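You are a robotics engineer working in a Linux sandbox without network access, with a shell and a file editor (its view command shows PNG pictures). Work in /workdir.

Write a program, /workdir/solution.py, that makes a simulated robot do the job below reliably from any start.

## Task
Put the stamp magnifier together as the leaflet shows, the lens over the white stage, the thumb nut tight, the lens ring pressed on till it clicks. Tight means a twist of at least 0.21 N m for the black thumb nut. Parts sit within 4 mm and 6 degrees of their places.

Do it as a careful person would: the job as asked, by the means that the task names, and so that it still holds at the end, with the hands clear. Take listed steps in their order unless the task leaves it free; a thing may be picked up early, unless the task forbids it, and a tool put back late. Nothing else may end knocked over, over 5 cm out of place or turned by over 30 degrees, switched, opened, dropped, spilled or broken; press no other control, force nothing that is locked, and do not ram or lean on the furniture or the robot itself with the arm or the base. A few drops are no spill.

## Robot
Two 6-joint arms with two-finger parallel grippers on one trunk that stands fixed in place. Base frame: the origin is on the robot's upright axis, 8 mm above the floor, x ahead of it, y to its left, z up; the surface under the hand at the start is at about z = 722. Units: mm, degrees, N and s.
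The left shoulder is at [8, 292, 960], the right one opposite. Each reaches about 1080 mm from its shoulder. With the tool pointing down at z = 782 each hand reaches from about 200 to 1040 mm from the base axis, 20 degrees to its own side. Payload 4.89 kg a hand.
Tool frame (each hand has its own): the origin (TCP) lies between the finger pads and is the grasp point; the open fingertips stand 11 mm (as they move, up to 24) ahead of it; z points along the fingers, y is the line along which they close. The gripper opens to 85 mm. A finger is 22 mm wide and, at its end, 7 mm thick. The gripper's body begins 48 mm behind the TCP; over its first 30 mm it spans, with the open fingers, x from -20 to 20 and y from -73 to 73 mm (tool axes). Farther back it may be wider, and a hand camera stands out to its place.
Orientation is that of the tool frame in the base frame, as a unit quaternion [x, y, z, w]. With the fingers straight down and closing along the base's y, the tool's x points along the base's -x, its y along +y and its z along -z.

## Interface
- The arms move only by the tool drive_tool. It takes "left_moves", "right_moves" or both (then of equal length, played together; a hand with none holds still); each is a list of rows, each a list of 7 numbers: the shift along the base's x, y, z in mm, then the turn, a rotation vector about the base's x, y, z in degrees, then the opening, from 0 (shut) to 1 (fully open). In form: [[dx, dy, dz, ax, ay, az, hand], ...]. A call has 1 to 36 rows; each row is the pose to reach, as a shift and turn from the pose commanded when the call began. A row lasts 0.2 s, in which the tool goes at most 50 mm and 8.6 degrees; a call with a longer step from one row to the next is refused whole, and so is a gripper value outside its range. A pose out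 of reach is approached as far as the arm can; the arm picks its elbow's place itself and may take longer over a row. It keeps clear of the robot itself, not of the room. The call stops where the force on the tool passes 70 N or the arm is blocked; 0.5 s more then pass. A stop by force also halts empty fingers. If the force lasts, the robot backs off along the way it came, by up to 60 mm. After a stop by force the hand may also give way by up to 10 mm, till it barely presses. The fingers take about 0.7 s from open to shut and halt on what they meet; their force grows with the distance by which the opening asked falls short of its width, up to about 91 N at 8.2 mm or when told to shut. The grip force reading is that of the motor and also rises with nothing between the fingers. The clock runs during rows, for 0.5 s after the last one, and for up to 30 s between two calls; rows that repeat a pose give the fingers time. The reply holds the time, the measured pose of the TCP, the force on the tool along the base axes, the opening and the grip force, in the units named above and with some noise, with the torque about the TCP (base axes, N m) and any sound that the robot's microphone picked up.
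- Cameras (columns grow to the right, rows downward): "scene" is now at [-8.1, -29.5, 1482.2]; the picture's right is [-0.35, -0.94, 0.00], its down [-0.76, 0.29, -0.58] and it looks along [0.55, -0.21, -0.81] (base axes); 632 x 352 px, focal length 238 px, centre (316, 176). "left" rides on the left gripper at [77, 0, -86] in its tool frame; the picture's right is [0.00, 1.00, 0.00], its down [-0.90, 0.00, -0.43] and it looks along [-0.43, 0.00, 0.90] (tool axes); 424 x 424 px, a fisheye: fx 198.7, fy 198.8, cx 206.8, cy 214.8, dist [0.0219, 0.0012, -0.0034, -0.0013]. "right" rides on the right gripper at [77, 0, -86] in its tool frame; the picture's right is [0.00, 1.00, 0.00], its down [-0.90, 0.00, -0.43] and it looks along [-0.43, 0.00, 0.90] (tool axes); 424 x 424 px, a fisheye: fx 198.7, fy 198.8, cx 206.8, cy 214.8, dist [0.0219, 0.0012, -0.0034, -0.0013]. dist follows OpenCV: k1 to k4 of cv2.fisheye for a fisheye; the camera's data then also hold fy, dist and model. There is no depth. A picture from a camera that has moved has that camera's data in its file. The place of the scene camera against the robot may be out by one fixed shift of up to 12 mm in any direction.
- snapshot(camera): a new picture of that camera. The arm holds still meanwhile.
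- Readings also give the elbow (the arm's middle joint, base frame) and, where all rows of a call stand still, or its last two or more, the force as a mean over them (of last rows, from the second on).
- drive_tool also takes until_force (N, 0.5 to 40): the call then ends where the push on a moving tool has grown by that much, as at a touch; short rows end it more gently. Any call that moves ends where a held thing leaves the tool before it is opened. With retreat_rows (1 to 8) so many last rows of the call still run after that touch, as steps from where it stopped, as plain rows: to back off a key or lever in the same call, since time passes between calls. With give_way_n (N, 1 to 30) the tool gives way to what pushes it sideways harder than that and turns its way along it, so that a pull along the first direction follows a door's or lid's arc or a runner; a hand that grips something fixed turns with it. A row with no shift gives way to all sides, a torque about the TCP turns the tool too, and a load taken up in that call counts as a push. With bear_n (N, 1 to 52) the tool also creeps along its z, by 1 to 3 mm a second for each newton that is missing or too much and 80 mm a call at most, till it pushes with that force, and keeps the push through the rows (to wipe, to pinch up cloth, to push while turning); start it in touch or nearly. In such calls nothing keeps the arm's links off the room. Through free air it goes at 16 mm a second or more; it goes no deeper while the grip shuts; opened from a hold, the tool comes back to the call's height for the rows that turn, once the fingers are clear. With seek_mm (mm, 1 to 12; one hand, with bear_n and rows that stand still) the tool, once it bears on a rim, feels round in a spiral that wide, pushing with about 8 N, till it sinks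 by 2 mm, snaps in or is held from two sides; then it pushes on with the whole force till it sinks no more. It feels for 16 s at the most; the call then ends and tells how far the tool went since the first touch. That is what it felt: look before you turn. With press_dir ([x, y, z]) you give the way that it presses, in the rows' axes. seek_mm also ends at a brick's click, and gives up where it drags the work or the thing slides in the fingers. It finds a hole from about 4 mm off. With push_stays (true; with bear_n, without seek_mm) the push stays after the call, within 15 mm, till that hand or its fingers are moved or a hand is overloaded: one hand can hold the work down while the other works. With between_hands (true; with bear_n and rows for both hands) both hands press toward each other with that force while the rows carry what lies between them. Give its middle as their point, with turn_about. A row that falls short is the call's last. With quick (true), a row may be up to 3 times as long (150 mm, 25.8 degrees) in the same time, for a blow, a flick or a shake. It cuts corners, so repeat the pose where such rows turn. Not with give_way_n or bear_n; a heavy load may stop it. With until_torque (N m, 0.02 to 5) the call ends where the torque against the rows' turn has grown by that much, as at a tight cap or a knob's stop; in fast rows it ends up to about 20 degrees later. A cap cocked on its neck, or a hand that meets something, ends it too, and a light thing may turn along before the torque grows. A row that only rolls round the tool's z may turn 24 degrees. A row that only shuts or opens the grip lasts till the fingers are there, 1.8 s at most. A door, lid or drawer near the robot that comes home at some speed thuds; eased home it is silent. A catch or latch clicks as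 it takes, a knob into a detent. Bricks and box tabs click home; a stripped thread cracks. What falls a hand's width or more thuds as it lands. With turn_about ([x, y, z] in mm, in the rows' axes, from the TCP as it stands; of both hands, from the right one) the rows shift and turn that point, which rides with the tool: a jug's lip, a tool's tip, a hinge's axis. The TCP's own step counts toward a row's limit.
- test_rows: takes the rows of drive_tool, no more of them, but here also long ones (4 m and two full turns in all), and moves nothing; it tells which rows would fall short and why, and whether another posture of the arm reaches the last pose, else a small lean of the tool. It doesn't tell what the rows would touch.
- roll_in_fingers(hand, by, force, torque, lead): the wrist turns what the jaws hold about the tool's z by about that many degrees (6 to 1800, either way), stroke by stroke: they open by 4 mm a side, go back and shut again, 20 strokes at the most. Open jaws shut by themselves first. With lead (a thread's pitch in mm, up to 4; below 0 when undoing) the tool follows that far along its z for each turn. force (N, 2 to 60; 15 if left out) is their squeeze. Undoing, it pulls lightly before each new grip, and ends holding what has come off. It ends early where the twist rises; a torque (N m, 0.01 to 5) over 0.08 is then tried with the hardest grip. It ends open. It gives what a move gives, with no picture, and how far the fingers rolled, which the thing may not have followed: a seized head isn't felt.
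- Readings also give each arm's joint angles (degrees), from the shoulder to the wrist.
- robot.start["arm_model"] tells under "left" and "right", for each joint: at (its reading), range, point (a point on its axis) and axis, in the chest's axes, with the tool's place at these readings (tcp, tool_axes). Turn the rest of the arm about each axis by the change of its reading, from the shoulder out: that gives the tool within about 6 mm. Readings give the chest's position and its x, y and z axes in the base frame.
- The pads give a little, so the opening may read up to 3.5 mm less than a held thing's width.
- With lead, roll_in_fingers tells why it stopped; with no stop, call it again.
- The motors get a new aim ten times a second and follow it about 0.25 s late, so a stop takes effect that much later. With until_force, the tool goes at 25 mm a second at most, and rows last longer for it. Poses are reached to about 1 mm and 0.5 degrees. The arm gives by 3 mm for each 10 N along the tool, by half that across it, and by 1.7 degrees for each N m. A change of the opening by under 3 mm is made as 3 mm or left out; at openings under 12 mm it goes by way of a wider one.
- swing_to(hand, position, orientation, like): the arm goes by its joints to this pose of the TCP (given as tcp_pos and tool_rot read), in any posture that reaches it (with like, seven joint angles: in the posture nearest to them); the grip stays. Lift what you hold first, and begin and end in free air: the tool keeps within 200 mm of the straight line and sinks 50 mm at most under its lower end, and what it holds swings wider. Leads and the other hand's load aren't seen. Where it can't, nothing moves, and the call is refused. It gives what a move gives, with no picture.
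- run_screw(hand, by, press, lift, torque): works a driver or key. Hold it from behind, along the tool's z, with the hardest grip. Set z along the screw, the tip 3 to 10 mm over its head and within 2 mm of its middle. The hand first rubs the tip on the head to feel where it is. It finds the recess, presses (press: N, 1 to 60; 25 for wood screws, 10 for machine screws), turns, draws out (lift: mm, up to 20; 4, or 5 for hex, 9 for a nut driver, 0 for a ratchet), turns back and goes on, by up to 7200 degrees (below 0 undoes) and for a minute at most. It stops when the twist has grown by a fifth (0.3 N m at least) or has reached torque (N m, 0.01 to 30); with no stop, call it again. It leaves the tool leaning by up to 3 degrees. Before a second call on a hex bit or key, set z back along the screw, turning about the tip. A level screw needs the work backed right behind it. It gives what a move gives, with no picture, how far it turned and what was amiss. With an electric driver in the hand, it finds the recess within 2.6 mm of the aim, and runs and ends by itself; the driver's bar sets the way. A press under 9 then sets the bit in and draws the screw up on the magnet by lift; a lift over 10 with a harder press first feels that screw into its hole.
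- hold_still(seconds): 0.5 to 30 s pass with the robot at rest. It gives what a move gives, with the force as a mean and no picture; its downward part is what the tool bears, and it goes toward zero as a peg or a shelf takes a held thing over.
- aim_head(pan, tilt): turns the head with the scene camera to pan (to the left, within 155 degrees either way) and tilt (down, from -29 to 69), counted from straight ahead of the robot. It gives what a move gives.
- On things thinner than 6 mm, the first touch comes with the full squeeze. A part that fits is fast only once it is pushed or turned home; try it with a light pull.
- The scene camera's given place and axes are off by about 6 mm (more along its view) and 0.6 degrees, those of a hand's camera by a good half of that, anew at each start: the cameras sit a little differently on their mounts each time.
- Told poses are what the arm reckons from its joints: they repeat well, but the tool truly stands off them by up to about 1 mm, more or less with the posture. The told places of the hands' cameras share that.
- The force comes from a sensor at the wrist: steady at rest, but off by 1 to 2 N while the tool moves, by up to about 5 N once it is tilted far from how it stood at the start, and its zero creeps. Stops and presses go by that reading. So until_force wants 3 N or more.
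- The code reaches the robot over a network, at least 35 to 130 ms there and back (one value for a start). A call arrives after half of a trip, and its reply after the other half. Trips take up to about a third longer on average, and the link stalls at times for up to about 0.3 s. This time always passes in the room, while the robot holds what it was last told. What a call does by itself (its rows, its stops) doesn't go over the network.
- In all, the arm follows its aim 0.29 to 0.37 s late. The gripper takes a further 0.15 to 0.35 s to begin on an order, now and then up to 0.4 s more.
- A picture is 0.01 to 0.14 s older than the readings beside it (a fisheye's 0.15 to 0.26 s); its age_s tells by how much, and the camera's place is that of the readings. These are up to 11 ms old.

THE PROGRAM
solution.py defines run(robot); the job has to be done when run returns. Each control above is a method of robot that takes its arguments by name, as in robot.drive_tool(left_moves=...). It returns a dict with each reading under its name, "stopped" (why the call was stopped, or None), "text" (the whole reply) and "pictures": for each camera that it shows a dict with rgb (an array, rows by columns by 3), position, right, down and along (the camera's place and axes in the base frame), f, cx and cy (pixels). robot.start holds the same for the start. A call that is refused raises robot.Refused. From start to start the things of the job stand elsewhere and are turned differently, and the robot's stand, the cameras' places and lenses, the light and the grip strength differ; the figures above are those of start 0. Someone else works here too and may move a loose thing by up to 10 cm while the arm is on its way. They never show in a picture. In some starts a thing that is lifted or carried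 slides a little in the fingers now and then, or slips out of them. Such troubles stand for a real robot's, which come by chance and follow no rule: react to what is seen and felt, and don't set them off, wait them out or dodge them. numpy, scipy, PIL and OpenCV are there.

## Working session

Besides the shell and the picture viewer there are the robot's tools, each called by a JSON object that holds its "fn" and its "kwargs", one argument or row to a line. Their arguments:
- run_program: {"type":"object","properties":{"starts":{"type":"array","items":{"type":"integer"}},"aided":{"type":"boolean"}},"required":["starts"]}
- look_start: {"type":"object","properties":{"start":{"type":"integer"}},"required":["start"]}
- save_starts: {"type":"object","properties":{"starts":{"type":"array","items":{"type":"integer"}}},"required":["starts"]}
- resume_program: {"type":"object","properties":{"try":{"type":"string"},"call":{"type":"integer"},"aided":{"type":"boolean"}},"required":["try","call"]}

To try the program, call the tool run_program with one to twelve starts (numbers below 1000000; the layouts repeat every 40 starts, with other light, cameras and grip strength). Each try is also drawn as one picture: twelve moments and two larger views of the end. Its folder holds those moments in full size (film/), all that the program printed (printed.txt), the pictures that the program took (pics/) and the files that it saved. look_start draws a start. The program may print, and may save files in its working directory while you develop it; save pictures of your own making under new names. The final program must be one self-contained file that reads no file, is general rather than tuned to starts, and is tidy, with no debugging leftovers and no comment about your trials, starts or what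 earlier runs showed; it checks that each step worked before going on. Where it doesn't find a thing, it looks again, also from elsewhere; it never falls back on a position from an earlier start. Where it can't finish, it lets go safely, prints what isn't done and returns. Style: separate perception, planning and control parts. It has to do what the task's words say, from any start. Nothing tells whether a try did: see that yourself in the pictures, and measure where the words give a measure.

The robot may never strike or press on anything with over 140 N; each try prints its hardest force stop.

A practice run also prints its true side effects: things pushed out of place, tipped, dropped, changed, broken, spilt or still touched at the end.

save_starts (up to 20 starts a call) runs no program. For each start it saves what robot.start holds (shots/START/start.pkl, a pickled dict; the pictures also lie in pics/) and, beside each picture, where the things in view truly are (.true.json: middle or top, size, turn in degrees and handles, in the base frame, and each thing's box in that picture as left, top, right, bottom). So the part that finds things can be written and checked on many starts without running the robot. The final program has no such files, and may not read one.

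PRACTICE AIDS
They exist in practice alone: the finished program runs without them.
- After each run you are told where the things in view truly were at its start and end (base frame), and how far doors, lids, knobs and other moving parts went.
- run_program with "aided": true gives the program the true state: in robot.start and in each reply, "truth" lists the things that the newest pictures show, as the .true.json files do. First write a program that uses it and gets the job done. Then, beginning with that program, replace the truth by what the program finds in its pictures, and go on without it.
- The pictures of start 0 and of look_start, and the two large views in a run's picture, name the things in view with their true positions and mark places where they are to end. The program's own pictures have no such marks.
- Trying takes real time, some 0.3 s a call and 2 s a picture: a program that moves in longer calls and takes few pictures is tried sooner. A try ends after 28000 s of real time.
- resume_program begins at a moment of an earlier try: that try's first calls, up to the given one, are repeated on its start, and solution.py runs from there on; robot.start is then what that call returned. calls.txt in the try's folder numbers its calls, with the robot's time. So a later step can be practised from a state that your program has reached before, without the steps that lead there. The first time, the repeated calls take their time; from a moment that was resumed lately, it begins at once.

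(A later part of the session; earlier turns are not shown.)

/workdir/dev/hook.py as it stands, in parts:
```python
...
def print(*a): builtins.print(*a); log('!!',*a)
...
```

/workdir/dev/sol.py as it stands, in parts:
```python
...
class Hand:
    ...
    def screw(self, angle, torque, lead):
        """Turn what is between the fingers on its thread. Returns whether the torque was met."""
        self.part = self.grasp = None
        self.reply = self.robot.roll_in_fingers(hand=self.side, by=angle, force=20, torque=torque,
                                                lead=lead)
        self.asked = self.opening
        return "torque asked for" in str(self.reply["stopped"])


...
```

{"fn": "run_program", "kwargs": {
  "starts": [11,8,1,33],
  "aided": true
}}

```text
start 11: the program ran to its end; ended at 639 s after 357 calls; force stops 0; side effects: none; picture: runs/015_start11/film.png
truly, at the start (base frame, mm): stage disc middle [799.0, 181.0, 745.0], turned -65.0 degrees; height sleeve middle [924.0, 222.0, 767.0], turned -4.0 degrees; lens arm middle [930.0, 45.0, 747.0], turned -108.0 degrees; steel collar middle [897.0, -273.0, 742.0], turned 137.0 degrees; magnifier lens middle [933.0, -185.0, 745.0], turned 89.0 degrees; black thumb nut middle [755.0, -203.0, 745.0], turned -81.0 degrees; lens ring middle [839.0, -187.0, 746.0], turned 146.0 degrees; numbering press knob middle [744.0, -541.0, 799.0], turned to -0.0 degrees (shut 0.0, open 18.0); numbering press middle [748.0, -542.0, 767.0], turned -101.0 degrees; magnifier base middle [829.0, 28.0, 791.0], turned -101.0 degrees; magnifier board middle [871.0, 20.0, 738.0], turned -101.0 degrees; postage printer print key middle [1046.0, -387.0, 854.0], slid to -0.0 (shut 0.0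, open 3.0); library seal press lever middle [948.0, 591.0, 857.0], turned to -0.0 degrees (shut 0.0, open 26.0)
truly, at the end (base frame, mm): stage disc middle [799.0, 181.0, 745.0], turned -65.0 degrees; height sleeve middle [924.0, 222.0, 767.0], turned -4.0 degrees; lens arm middle [930.0, 45.0, 747.0], turned -108.0 degrees; steel collar middle [897.0, -273.0, 742.0], turned 137.0 degrees; magnifier lens middle [933.0, -185.0, 745.0], turned 89.0 degrees; black thumb nut middle [756.0, -203.0, 745.0], turned -81.0 degrees; lens ring middle [839.0, -187.0, 746.0], turned 146.0 degrees; library seal press lever middle [948.0, 591.0, 857.0], turned to -0.0 degrees (shut 0.0, open 26.0); numbering press knob middle [744.0, -541.0, 799.0], turned to -0.0 degrees (shut 0.0, open 18.0); library seal press seal die middle [975.0, 585.0, 783.0], slid to -0.0 (shut 0.0, open 16.0); library seal press middle [975.0, 585.0, 774.0], turned -101.0 degrees; numbering press middle [748.0, -542.0, 767.0], turned -101.0 degrees; postage printer print key middle [1046.0, -387.0, 854.0], slid to -0.0 (shut 0.0, open 3.0); sleeve heat sealer bar middle [1208.0, 305.0, 821.0], turned to -0.0 degrees (shut 0.0, open 24.0); postage printer middle [1058.0, -390.0, 787.0], turned -101.0 degrees; desk right top drawer middle [586.0, -340.0, 571.0], slid to 0.0 (shut 0.0, open 360.0)
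truly, parts that move: numbering press knob turns from 0 (shut) to 18 (open) degrees: -0 at the start, -0 to -0 on the way, -0 at the end; postage printer print key slides from 0 (shut) to 3 (open) mm: -0 at the start, -0 to -0 on the way, -0 at the end; library seal press lever turns from 0 (shut) to 26 (open) degrees: -0 at the start, -0 to -0 on the way, -0 at the end; desk right top drawer slides from 0 (shut) to 360 (open) mm: 0 at the start, 0 to 0 on the way, 0 at the end; library seal press seal die slides from 0 (shut) to 16 (open) mm: -0 at the start, -0 to -0 on the way, -0 at the end; sleeve heat sealer bar turns from 0 (shut) to 24 (open) degrees: -0 at the start, -0 to -0 on the way, -0 at the end; hole punch lever turns from 0 (shut) to 20 (open) degrees: -0 at the start, -0 to -0 on the way, -0 at the end; coin counting bank zero key slides from 0 (shut) to 3 (open) mm: -0 at the start, -0 to -0 on the way, -0 at the end
Setback: the right hand doesn't reach the base
Setback: the right hand doesn't reach the base
Setback: the right hand doesn't reach the base
Setback: the right hand doesn't reach the base
Setback: the right hand doesn't reach the base
Setback: the right hand doesn't reach the base
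Setback: the right hand doesn't reach the base
Setback: the right hand doesn't reach the base
Setback: the right hand doesn't reach the base
Setback: the right hand doesn't reach the base
Not done: fit the stage disc, fit the height sleeve, fit the lens arm, fit the steel collar, fit the black thumb nut, fit the magnifier lens, fit the lens ring, tighten the thumb nut, press the lens ring on

start 8: the program ran to its end; ended at 600 s after 256 calls; force stops 0; side effects: none; picture: runs/015_start8/film.png
truly, at the start (base frame, mm): stage disc middle [802.0, 274.0, 751.0], turned -179.0 degrees; height sleeve middle [697.0, 181.0, 773.0], turned 46.0 degrees; lens arm middle [843.0, 154.0, 754.0], turned -103.0 degrees; steel collar middle [618.0, -105.0, 740.0], turned 89.0 degrees; magnifier lens middle [831.0, -182.0, 751.0], turned 63.0 degrees; black thumb nut middle [639.0, -226.0, 751.0], turned 33.0 degrees; lens ring middle [768.0, -259.0, 752.0], turned 71.0 degrees; postage printer print key middle [934.0, -423.0, 861.0], slid to -0.0 (shut 0.0, open 3.0); numbering press knob middle [626.0, -566.0, 806.0], turned to -0.0 degrees (shut 0.0, open 18.0); library seal press lever middle [873.0, 558.0, 863.0], turned to -0.0 degrees (shut 0.0, open 26.0); numbering press middle [630.0, -566.0, 774.0], turned -103.0 degrees; postage printer middle [946.0, -426.0, 793.0], turned -103.0 degrees; library seal press seal die middle [900.0, 552.0, 789.0], slid to -0.0 (shut 0.0, open 16.0); magnifier base middle [733.0, 0.0, 797.0], turned -103.0 degrees; library seal press middle [900.0, 552.0, 781.0], turned -103.0 degrees; magnifier board middle [775.0, -10.0, 744.0], turned -103.0 degrees
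truly, at the end (base frame, mm): stage disc middle [771.0, 154.0, 751.0], turned 156.0 degrees; height sleeve middle [723.0, -38.0, 786.0], turned 1.0 degrees; lens arm middle [733.0, 2.0, 824.0], turned -105.0 degrees; steel collar middle [723.0, -37.0, 831.0], turned 46.0 degrees; magnifier lens middle [740.0, 30.0, 834.0], turned 17.0 degrees; black thumb nut middle [723.0, -37.0, 842.0], turned 127.0 degrees; lens ring middle [740.0, 30.0, 835.0], turned 22.0 degrees; library seal press lever middle [873.0, 558.0, 863.0], turned to -0.0 degrees (shut 0.0, open 26.0); numbering press knob middle [626.0, -566.0, 806.0], turned to -0.0 degrees (shut 0.0, open 18.0); library seal press seal die middle [900.0, 552.0, 789.0], slid to -0.0 (shut 0.0, open 16.0); library seal press middle [900.0, 552.0, 781.0], turned -103.0 degrees; numbering press middle [630.0, -566.0, 774.0], turned -103.0 degrees; postage printer print key middle [934.0, -423.0, 861.0], slid to -0.0 (shut 0.0, open 3.0); sleeve heat sealer bar middle [1122.0, 262.0, 827.0], turned to -0.0 degrees (shut 0.0, open 24.0); postage printer middle [946.0, -426.0, 793.0], turned -103.0 degrees; sleeve heat sealer middle [1111.0, 265.0, 769.0], turned -103.0 degrees
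truly, parts that move: postage printer print key slides from 0 (shut) to 3 (open) mm: -0 at the start, -0 to -0 on the way, -0 at the end; numbering press knob turns from 0 (shut) to 18 (open) degrees: -0 at the start, -0 to -0 on the way, -0 at the end; library seal press lever turns from 0 (shut) to 26 (open) degrees: -0 at the start, -0 to -0 on the way, -0 at the end; library seal press seal die slides from 0 (shut) to 16 (open) mm: -0 at the start, -0 to -0 on the way, -0 at the end; desk right top drawer slides from 0 (shut) to 360 (open) mm: 0 at the start, 0 to 0 on the way, 0 at the end; sleeve heat sealer bar turns from 0 (shut) to 24 (open) degrees: -0 at the start, -0 to -0 on the way, -0 at the end; coin counting bank zero key slides from 0 (shut) to 3 (open) mm: -0 at the start, -0 to -0 on the way, -0 at the end; hole punch lever turns from 0 (shut) to 20 (open) degrees: -0 at the start, -0 to -0 on the way, -0 at the end
Setback: the stage disc slipped out of the fingers
The magnifier is assembled: the nut is tight and the ring has clicked.

start 1: the program ran to its end; ended at 2103 s after 412 calls; force stops 0; side effects: none; picture: runs/015_start1/film.png
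truly, at the start (base frame, mm): stage disc middle [779.0, 192.0, 760.0], turned 169.0 degrees; height sleeve middle [820.0, 352.0, 781.0], turned -11.0 degrees; lens arm middle [926.0, 114.0, 763.0], turned -80.0 degrees; steel collar middle [776.0, -267.0, 744.0], turned 76.0 degrees; magnifier lens middle [861.0, -201.0, 760.0], turned -74.0 degrees; black thumb nut middle [755.0, -138.0, 760.0], turned 79.0 degrees; lens ring middle [890.0, -17.0, 761.0], turned -84.0 degrees; numbering press knob middle [704.0, -508.0, 815.0], turned to -0.0 degrees (shut 0.0, open 18.0); magnifier base middle [795.0, 61.0, 806.0], turned -102.0 degrees; numbering press middle [708.0, -509.0, 783.0], turned -102.0 degrees
truly, at the end (base frame, mm): stage disc middle [802.0, 90.0, 773.0], turned 122.0 degrees; height sleeve middle [786.0, 23.0, 795.0], turned -58.0 degrees; lens arm middle [795.0, 63.0, 832.0], turned -104.0 degrees; steel collar middle [785.0, 24.0, 838.0], turned 28.0 degrees; magnifier lens middle [802.0, 90.0, 842.0], turned -45.0 degrees; black thumb nut middle [786.0, 24.0, 850.0], turned 114.0 degrees; lens ring middle [802.0, 90.0, 842.0], turned -99.0 degrees; library seal press lever middle [918.0, 622.0, 873.0], turned to -0.0 degrees (shut 0.0, open 26.0); numbering press knob middle [704.0, -508.0, 815.0], turned to -0.0 degrees (shut 0.0, open 18.0); library seal press seal die middle [944.0, 617.0, 799.0], slid to -0.0 (shut 0.0, open 16.0); library seal press middle [944.0, 617.0, 790.0], turned -102.0 degrees; numbering press middle [708.0, -509.0, 783.0], turned -102.0 degrees; postage printer print key middle [1008.0, -356.0, 870.0], slid to -0.0 (shut 0.0, open 3.0); sleeve heat sealer bar middle [1175.0, 334.0, 836.0], turned to -0.0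 degrees (shut 0.0, open 24.0); coin counting bank zero key middle [1162.0, 628.0, 820.0], slid to -0.0 (shut 0.0, open 3.0); postage printer middle [1020.0, -359.0, 802.0], turned -102.0 degrees
truly, parts that move: numbering press knob turns from 0 (shut) to 18 (open) degrees: -0 at the start, -0 to -0 on the way, -0 at the end; postage printer print key slides from 0 (shut) to 3 (open) mm: -0 at the start, -0 to -0 on the way, -0 at the end; desk right top drawer slides from 0 (shut) to 360 (open) mm: 63.7 at the start, 63.7 to 63.7 on the way, 63.7 at the end; library seal press lever turns from 0 (shut) to 26 (open) degrees: -0 at the start, -0 to -0 on the way, -0 at the end; sleeve heat sealer bar turns from 0 (shut) to 24 (open) degrees: -0 at the start, -0 to -0 on the way, -0 at the end; library seal press seal die slides from 0 (shut) to 16 (open) mm: -0 at the start, -0 to -0 on the way, -0 at the end; coin counting bank zero key slides from 0 (shut) to 3 (open) mm: -0 at the start, -0 to -0 on the way, -0 at the end; hole punch lever turns from 0 (shut) to 20 (open) degrees: -0 at the start, -0 to -0 on the way, -0 at the end
Setback: the thumb nut doesn't come tight on the collar
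Setback: the thumb nut doesn't come tight on the collar
Setback: the thumb nut doesn't come tight on the collar
Setback: the thumb nut doesn't come tight on the collar
Setback: the thumb nut doesn't come tight on the collar
Setback: the thumb nut doesn't come tight on the collar
The magnifier is assembled: the nut is tight and the ring has clicked.

start 33: the program ran to its end; ended at 728 s after 288 calls; force stops 0; side effects: none; picture: runs/015_start33/film.png
truly, at the start (base frame, mm): stage disc middle [519.0, 413.0, 759.0], turned -53.0 degrees; height sleeve middle [632.0, 572.0, 780.0], turned 179.0 degrees; lens arm middle [668.0, 484.0, 761.0], turned -173.0 degrees; steel collar middle [662.0, 139.0, 756.0], turned 46.0 degrees; magnifier lens middle [737.0, 193.0, 758.0], turned -58.0 degrees; black thumb nut middle [608.0, 57.0, 759.0], turned -102.0 degrees; lens ring middle [712.0, 51.0, 760.0], turned -44.0 degrees; library seal press lever middle [478.0, 839.0, 871.0], turned to -0.0 degrees (shut 0.0, open 26.0); magnifier base middle [616.0, 281.0, 804.0], turned -76.0 degrees; library seal press seal die middle [505.0, 846.0, 798.0], slid to -0.0 (shut 0.0, open 16.0); magnifier board middle [657.0, 291.0, 752.0], turned -76.0 degrees; numbering press knob middle [786.0, -269.0, 814.0], turned to -0.0 degrees (shut 0.0, open 18.0)
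truly, at the end (base frame, mm): stage disc middle [609.0, 309.0, 772.0], turned -98.0 degrees; height sleeve middle [625.0, 244.0, 793.0], turned 103.0 degrees; lens arm middle [615.0, 282.0, 830.0], turned -76.0 degrees; steel collar middle [625.0, 243.0, 837.0], turned 0.0 degrees; magnifier lens middle [609.0, 309.0, 840.0], turned -103.0 degrees; black thumb nut middle [625.0, 244.0, 848.0], turned 147.0 degrees; lens ring middle [609.0, 309.0, 841.0], turned -28.0 degrees; numbering press knob middle [786.0, -269.0, 814.0], turned to -0.0 degrees (shut 0.0, open 18.0); library seal press middle [505.0, 846.0, 789.0], turned -76.0 degrees; numbering press middle [790.0, -269.0, 782.0], turned -76.0 degrees; postage printer print key middle [991.0, 0.0, 869.0], slid to -0.0 (shut 0.0, open 3.0); sleeve heat sealer bar middle [837.0, 694.0, 835.0], turned to -0.0 degrees (shut 0.0, open 24.0); coin counting bank zero key middle [695.0, 952.0, 819.0], slid to -0.0 (shut 0.0, open 3.0); postage printer middle [1003.0, 4.0, 801.0], turned -76.0 degrees; sleeve heat sealer middle [826.0, 691.0, 777.0], turned -76.0 degrees; desk right top drawer middle [509.0, -169.0, 586.0], slid to 48.6 (shut 0.0, open 360.0)
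truly, parts that move: library seal press lever turns from 0 (shut) to 26 (open) degrees: -0 at the start, -0 to -0 on the way, -0 at the end; library seal press seal die slides from 0 (shut) to 16 (open) mm: -0 at the start, -0 to -0 on the way, -0 at the end; numbering press knob turns from 0 (shut) to 18 (open) degrees: -0 at the start, -0 to -0 on the way, -0 at the end; postage printer print key slides from 0 (shut) to 3 (open) mm: -0 at the start, -0 to -0 on the way, -0 at the end; desk right top drawer slides from 0 (shut) to 360 (open) mm: 48.6 at the start, 48.6 to 48.6 on the way, 48.6 at the end; sleeve heat sealer bar turns from 0 (shut) to 24 (open) degrees: -0 at the start, -0 to -0 on the way, -0 at the end; coin counting bank zero key slides from 0 (shut) to 3 (open) mm: -0 at the start, -0 to -0 on the way, -0 at the end
Setback: the height sleeve doesn't go into its place
Setback: the height sleeve slipped out of the fingers
The magnifier is assembled: the nut is tight and the ring has clicked.
```

```bash
cd /workdir; ./L 015_start8 | grep -A3 -B1 slipped | cut -c1-130; echo; ./L 015_start1 | grep -A32 'hold mb nut' | cut -c1-135 | sed 's/roll_in_fingers//; s/the twist at the wrist rose to//'; echo;  ./L 015_start33 | grep -A16 -m1 'hold sleeve' | cut -c1-150
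```

```text
#53 >> drive_tool left stopped in row 10 (left hand): the held thing left the tool; the commanded pose is now the measured one [] 
#54 !! Setback: the stage disc slipped out of the fingers
#58 home e disc [0.7 0.3 0.3] t3 sc 0.30 err [-30.7 -125.3 13. ] T0 True drift [0. -0.] -0.1 0.60
#62 inspect left sleeve [-76.2 168.1 28.8] t0 sc 0.67 err [-0.3 -1. -1. ] T0
#70 closed 20.7 21.2 35.0 [0.2 -0.5 -0.8] 0.0

#176 hold mb nut t0 sc 0.33 err [0.5 -0. -0.2] T0 seen [-1.4 0.1 0. ] 3.4
#180 feel True [-0.2 0.2 8. ] [0.1 0.1 0.9]
#181 bear None [-0.2 0.2 8. ] [-0.6 -0.5 4.3]
#187 home mb nut [0.2 -0.1 8.4] t1 sc 0.40 err [0.4 0.7 0.1] T0 True drift [-0.1 0.4] 0.0 0.51
#193 >>  right None ['fingers rolled: 1030.0', 'strokes: 7'] [-0.3, -0.7, 0.0] 39.1
#194 >>  right None ['fingers rolled: 900.0', 'strokes: 6'] [-0.5, -0.4, 0.6] 39.1
#195 >>  right  the torque asked for ['fingers rolled: 562.0', 'strokes: 6'] [-0.7, 0.2, -
#195 screw True [0.1 -38. 120.4] [-0.7 0.2 -0.1] [-4. -9. 1.] 39.7
#196 >>  right None ['fingers rolled: 60.0', 'strokes: 1'] [-0.1, 0.5, 0.2] 38.8
#197 >>  right  the torque asked for ['fingers rolled: 0.0', 'strokes: 2'] [-0.7, -0.1, 0.
#197 screw True [0.4 -38.3 120.2] [-0.7 -0.1 0.4] [1. -8. 1.] 38.8
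#198 >>  right None ['fingers rolled: 60.0', 'strokes: 1'] [-0.4, -0.6, 0.8] 38.8
#199 >>  right  the torque asked for ['fingers rolled: 237.0', 'strokes: 4'] [-0.8, 0.2, 0
#199 screw True [-0.3 -38.3 119.9] [-0.8 0.2 0.4] [-5. -10. 1.] 38.8
#200 >>  right None ['fingers rolled: 60.0', 'strokes: 1'] [-0.5, 0.0, 0.3] 38.8
#205 home mb nut [0. 0.3 1.3] t2 sc 0.47 err [0.4 -0.3 1. ] T0 True drift [0.2 -0.5] -0.1 0.61
#205 !! Setback: the thumb nut doesn't come tight on the collar
#211 >>  right  the torque asked for ['fingers rolled: 8.0', 'strokes: 2'] [-0.2, 0.1, 0.1
#211 screw True [0.7 -37.4 120. ] [-0.2 0.1 0.1] [-2. -3. 0.] 38.8
#212 >>  right None ['fingers rolled: 60.0', 'strokes: 1'] [-0.7, -0.1, 0.4] 38.8
#213 >>  right None ['fingers rolled: 478.0', 'strokes: 7'] [-0.1, -0.5, 0.2] 38.8
#214 >>  right  the torque asked for ['fingers rolled: 0.0', 'strokes: 2'] [0.0, -0.1, 0.4
#214 screw True [-0.3 -37.6 118.1] [0. -0.1 0.4] [0. 0. 1.] 38.8
#215 >>  right None ['fingers rolled: 60.0', 'strokes: 1'] [-0.6, 0.1, 0.2] 38.8
#216 >>  right None ['fingers rolled: 268.0', 'strokes: 8'] [-0.6, 0.0, 0.5] 38.8
#217 >>  right  the torque asked for ['fingers rolled: 1.0', 'strokes: 2'] [-0.5, -0.2, 0.
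#217 screw True [-0.5 -37.4 117. ] [-0.5 -0.2 0.1] [2. -8. 1.] 38.8
#218 >>  right None ['fingers rolled: 60.0', 'strokes: 1'] [-0.4, 0.6, -0.2] 38.8
#224 home mb nut [-0.4 -0.2 1.9] t5 sc 0.41 err [-0.3 -0.1 1.6] T0 True drift [-0.3 0.6] -0.0 0.54
#224 !! Setback: the thumb nut doesn't come tight on the collar
#230 >>  right  the torque asked for ['fingers rolled: 9.0', 'strokes: 2'] [-0.4, 0.0, 0.2
#230 screw True [-0.3 -38.3 121. ] [-0.4 0. 0.2] [-2. -6. 1.] 40.0
#231 >>  right None ['fingers rolled: 60.0', 'strokes: 1'] [-1.1, -0.1, 0.7] 38.8

#75 hold sleeve t0 sc 0.21 err [-0.1 -0.1 14.6] T1 seen [-0.6 0.5 -0.4] 0.1
#77 feel True [0.7 0. 15. ] [-0.5 -0.3 0.3]
#78 bear None [0.6 -0. 15. ] [-2.7 0.3 9.6]
#79 SLID sleeve [1.8 -0.4 -5.2] 0 20.0
#79 seek None [1. 0.1 10.5] [-3.8 -2.5 9.6]
#80 bear None [1.3 -0. 10.5] [-0.6 -2.6 4.3]
#81 SLID sleeve [-0.5 -0.3 -1.6] 0 20.0
#81 seek None [1.6 -0.5 8.9] [-2.8 2.4 7.6]
#82 !! Setback: the height sleeve doesn't go into its place
#83 >> drive_tool left stopped in row 7 (left hand): the held thing left the tool; the commanded pose is now the measured one ['heard: thud'] [-0.6, -
#84 !! Setback: the height sleeve slipped out of the fingers
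#88 home sleeve [-0.6 -0.4 86.4] t2 sc 0.11 err [1.6 -104.4 85.1] T0 False drift [0.2 0.4] 0.0 0.62
#96 inspect left sleeve [23.5 63.5 40.9] t0 sc 0.54 err [-0.3 -0.1 -1.5] T0
#104 closed 20.3 20.0 22.5 [0.6 -0.2 -0.3] 0.0
#107 hold sleeve t0 sc 0.55 err [-0.5 0.4 -2.3] T0 seen [-0.9 -0.1 -0.5] 0.2
#111 feel True [0.6 -0.3 -1.1] [-0.2 -0.7 0.9]
#117 home sleeve [0.4 -0.2 1.1] t0 sc 0.53 err [-0.7 0.3 -0.2] T0 True drift [-0.1 0.2] 0.0 0.61
```

```bash
cd /workdir && grep -h -E 'SLID' runs/015_*/log.txt | cut -c1-100; for s in 8 1 33; do ./L 015_start$s | grep -E ' hold | home ' | sed -E 's/ err \[/ e[/; s/ drift.*//; s/#[0-9]+ //' | awk '{printf "%s | ", $0; if (NR%2==0) print ""}' | head -9 | cut -c1-200; echo; done; for s in 8 33; do ./L 015_start$s | grep -E 'roll_in|closed' | tail -8 | cut -c1-125| sed 's/roll_in_fingers//; s/the twist at the wrist rose to//'; done; ./L 015_start1 | grep closed | tail -3; ./L 015_start1 | grep roll_in | tail -3 | cut -c1-140
```

```text
#79 170s SLID sleeve [ 1.8 -0.4 -5.2] 0 20.0
#81 188s SLID sleeve [-0.5 -0.3 -1.6] 0 20.0
#128 286s SLID ns arm [ 0.8 -1.4 -0.1] 0 20.9
#121 226s SLID collar [ 0.2 -0.4  2.1] 0 20.3
home e disc [0.7 0.3 0.3] t3 sc 0.30 e[-30.7 -125.3 13. ] T0 True | hold sleeve t0 sc 0.50 e[-0.2 -1.5 -0.9] T0 seen [-1.4 0.1 0.6] 0.2 | 
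home sleeve [0.7 -0.9 0.7] t1 sc 0.52 e[-0.5 -2. -0.1] T0 True | hold ns arm t0 sc 0.57 e[-0.8 -1. -0.7] T0 seen [-0.3 -0. -0.3] 0.8 | 
home ns arm [0.4 -0.4 -1.3] t1 sc 0.54 e[-0.8 -1.6 -0.5] T2 True | hold collar t0 sc 0.38 e[0.2 -0.2 -0.1] T1 seen [-1. 0. 0.9] -3.1 | 
home collar [0.1 0.5 -0.8] t1 sc 0.42 e[-0.1 -0.9 -1. ] T2 True | hold mb nut t1 sc 0.30 e[-0.4 0.2 -0.5] T0 seen [-0.6 -0.1 -0.1] 2.1 | 
home mb nut [0.3 0.3 6.7] t1 sc 0.49 e[-0.1 -0.4 -0.5] T0 True | home mb nut [-0.5 -0.3 0.1] t1 sc 0.48 e[-0.2 -0.9 -0. ] T0 True | 
hold r lens t0 sc 0.44 e[-0.5 -0.1 -0.9] T0 seen [-0.6 -0. 0.3] -0.8 | home r lens [0.4 -0.2 0.3] t1 sc 0.52 e[-0.4 0.1 -0.4] T1 True | 
hold s ring t0 sc 0.46 e[0.9 0. -0.6] T1 seen [0.1 -0.4 -1.1] 1.1 | home s ring [0.1 0.1 1. ] t4 sc 0.50 e[0.5 0.3 0.2] T1 True | 
home s ring [0.6 0. -0.7] t4 sc 0.50 e[0.1 -0.7 -0.5] T1 True | 

hold e disc t0 sc 0.67 e[-0.3 0.5 0.2] T0 seen [-0.7 0.5 -0.6] -0.6 | home e disc [-0.1 0.6 2. ] t1 sc 0.70 e[0.3 0.7 2.1] T0 True | 
hold sleeve t0 sc 0.52 e[0.4 0.4 0.5] T1 seen [-1.1 -0. 0.1] -0.8 | home sleeve [0.7 0.2 0.9] t1 sc 0.54 e[0.1 0.8 0.3] T0 True | 
hold ns arm t0 sc 0.56 e[-0.3 -0.3 -0.2] T0 seen [-0.2 0.2 -0.4] 0.8 | home ns arm [0.5 -0.3 -1.3] t1 sc 0.53 e[0.8 -0.3 -0.2] T2 True | 
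hold collar t0 sc 0.36 e[-0.3 0.8 0. ] T1 seen [-1.9 0.2 0.4] -3.8 | home collar [0.4 0.4 -0.1] t2 sc 0.39 e[0.7 -0.3 -0.2] T2 True | 
hold mb nut t0 sc 0.33 e[0.5 -0. -0.2] T0 seen [-1.4 0.1 0. ] 3.4 | home mb nut [0.2 -0.1 8.4] t1 sc 0.40 e[0.4 0.7 0.1] T0 True | 
home mb nut [0. 0.3 1.3] t2 sc 0.47 e[0.4 -0.3 1. ] T0 True | home mb nut [-0.4 -0.2 1.9] t5 sc 0.41 e[-0.3 -0.1 1.6] T0 True | 
home mb nut [-0.3 0.1 1.4] t0 sc 0.45 e[0. -0.2 1.1] T0 True | home mb nut [-0.7 0.1 1.4] t3 sc 0.42 e[-0.3 0.3 1.1] T0 True | 
home mb nut [-0.8 -0.1 1. ] t2 sc 0.43 e[0.7 0.2 0.7] T0 True | home mb nut [-1.3 0.3 1.9] t1 sc 0.39 e[0. 0.7 1.6] T0 True | 
home mb nut [-1.3 0.1 1.6] t4 sc 0.42 e[0. 0.5 1.4] T0 True | hold r lens t0 sc 0.44 e[-0.4 0.9 0.2] T0 seen [-1.3 0.2 0.2] -0.6 | 

hold e disc t0 sc 0.69 e[-0.4 -0.2 -1.7] T0 seen [-1.1 0.2 -0.9] -0.4 | home e disc [-0.2 -0.1 1.4] t1 sc 0.74 e[-1. 0.2 0.1] T0 True | 
hold sleeve t0 sc 0.21 e[-0.1 -0.1 14.6] T1 seen [-0.6 0.5 -0.4] 0.1 | home sleeve [-0.6 -0.4 86.4] t2 sc 0.11 e[1.6 -104.4 85.1] T0 False | 
hold sleeve t0 sc 0.55 e[-0.5 0.4 -2.3] T0 seen [-0.9 -0.1 -0.5] 0.2 | home sleeve [0.4 -0.2 1.1] t0 sc 0.53 e[-0.7 0.3 -0.2] T0 True | 
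hold ns arm t0 sc 0.58 e[-0.9 -0.5 -1.2] T0 seen [-0.8 -0.1 -0.9] -0.5 | home ns arm [0.3 -0. -0.4] t0 sc 0.61 e[-0.5 -0.5 0.2] T2 True | 
hold collar t0 sc 0.37 e[1.1 -0.3 0.8] T0 seen [-1.2 -0.1 0.2] -5.9 | home collar [0. 0.5 0.3] t2 sc 0.46 e[0.6 0.1 1.1] T2 True | 
hold mb nut t0 sc 0.43 e[1.2 0.1 0.5] T1 seen [-1. 0.1 0. ] 2.3 | home mb nut [-0.3 -0.1 7.6] t0 sc 0.45 e[0.6 -0.3 2.3] T0 True | 
home mb nut [-0.6 -0.1 1.5] t1 sc 0.59 e[0.8 -0.7 2.1] T0 True | hold r lens t0 sc 0.46 e[-0.9 -0.1 -0.9] T0 seen [-1.8 0. 1.3] -2.1 | 
home r lens [-0.2 -0.2 1.6] t1 sc 0.47 e[-1.1 -0.3 0.1] T1 True | hold s ring t0 sc 0.49 e[0.4 -0.4 -1.1] T0 seen [0. 0.1 -1.2] 1.4 | 
home s ring [-0.4 0.2 1.4] t3 sc 0.54 e[-0.5 0.1 -0.3] T1 True | home s ring [0. 0.3 0.1] t4 sc 0.54 e[-1. 0.2 -0.6] T1 True | 

#136 closed 21.1 20.3 27.9 [0.5 -0.8 -0.2] 0.0
#161 closed 26.9 26.1 27.8 [-0.5 -0.3 -0.9] 0.0
#180 >>  right None ['fingers rolled: 1030.0', 'strokes: 7'] [0.0, -0.1, 0.2] 39.1
#181 >>  right None ['fingers rolled: 900.0', 'strokes: 6'] [-0.3, 0.1, 0.2] 39.1
#182 >>  right  the torque asked for ['fingers rolled: 131.0', 'strokes: 3'] [-0
#183 >>  right  the torque asked for ['fingers rolled: 0.0', 'strokes: 2'] [0.0,
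#200 closed 42.2 41.5 28.2 [0.1 -0.1 -0.6] 0.0
#225 closed 56.6 56.3 27.7 [0.3 0.3 -0.2] 0.0
#152 closed 20.7 20.3 21.9 [0.3 0.1 -0.3] 0.0
#177 closed 26.3 26.1 20.4 [-0.2 -0.3 0.1] 0.0
#194 >>  right None ['fingers rolled: 1020.0', 'strokes: 7'] [-0.4, 0.1, -0.5] 38.9
#195 >>  right  the torque asked for ['fingers rolled: 899.0', 'strokes: 7'] [-0
#196 >>  right  the torque asked for ['fingers rolled: 26.0', 'strokes: 2'] [0.3
#219 closed 41.3 41.2 21.4 [-0.2 -0.3 -0.1] 1.4
#242 closed 55.4 54.8 21.6 [-0. -0. -0.2] 0.0
#260 closed 55.4 55.1 20.6 [0.7 -0.1 -0.5] 4.7
#336 closed 41.6 40.9 19.9 [-0. -0. 0.4] 4.7
#369 closed 55.7 55.2 26.4 [-0.1 -0.2 -0.3] 0.0
#384 closed 55.7 55.5 29.5 [-0.2 -0. -0.5] 3.7
#300 >> roll_in_fingers right None ['fingers rolled: 367.0', 'strokes: 10'] [-0.3, 0.0, 0.8] 39.7
#301 >> roll_in_fingers right the twist at the wrist rose to the torque asked for ['fingers rolled: 27.0', 'strokes: 2'] [0.3, 0.0, 1.1] 38.
#302 >> roll_in_fingers right the twist at the wrist rose to the torque asked for ['fingers rolled: 46.0', 'strokes: 2'] [0.9, -0.2, 1.2] 38
```

```bash
cd /workdir && grep -h ' touch ' runs/015_start{8,1,33}/log.txt | cut -c1-100; python - <<'P'
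import numpy as np,glob
E=np.vstack([np.loadtxt(f) for f in glob.glob('runs/015_start[138]*/err.txt')]); e=E[:,-3:]; m=np.linalg.norm(E[:,3:6],axis=1); ok=np.abs(e).max(1)<4
same=(np.diff(E[:,1])==0)&(np.diff(E[:,0])<=2)&ok[1:]&ok[:-1]; d=np.diff(e,axis=0)
print(len(E),ok.sum(),e[ok].std(0).round(2))
for lo,hi in ((-1,.01),(.01,1.5),(1.5,12),(12,40),(40,1e4)):
    k=same&(m[1:]>lo)&(m[1:]<=hi); print(lo,hi,k.sum(),'change',d[k].std(0).round(2),'abs',e[1:][k].std(0).round(2))
P
```

```text
#22 37s touch left [732.3  -1.2 743.2] [-1.  -1.   0.9] ([733.0, 0.0, 797.0], [744.0, 850.0])
#40 68s touch right [732.8   0.1 743.5] [ 1.4  6.5 -3.8] ([733.0, 0.0, 797.0], [744.0, 850.0])
#22 39s touch left [794.6  60.6 753. ] [ 1.3 -0.5  3.9] ([795.0, 61.0, 806.0], [753.0, 858.0])
#40 74s touch right [794.8  60.9 752.9] [1.9 3.6 5.4] ([795.0, 61.0, 806.0], [753.0, 858.0])
#22 39s touch left [615.4 280.2 750.6] [ 2.   0.2 -5.3] ([616.0, 281.0, 804.0], [752.0, 856.0])
#40 74s touch right [617.3 280.3 752.4] [3.2 3.1 1.9] ([616.0, 281.0, 804.0], [752.0, 856.0])
789 650 [0.51 0.42 0.57]
-1 0.01 42 change [0.33 0.27 0.26] abs [0.44 0.28 0.71]
0.01 1.5 189 change [0.36 0.42 0.35] abs [0.52 0.46 0.55]
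1.5 12 65 change [0.36 0.4  0.38] abs [0.4  0.41 0.48]
12 40 109 change [0.32 0.28 0.6 ] abs [0.38 0.36 0.6 ]
40 10000.0 188 change [0.37 0.35 0.39] abs [0.56 0.41 0.31]
```

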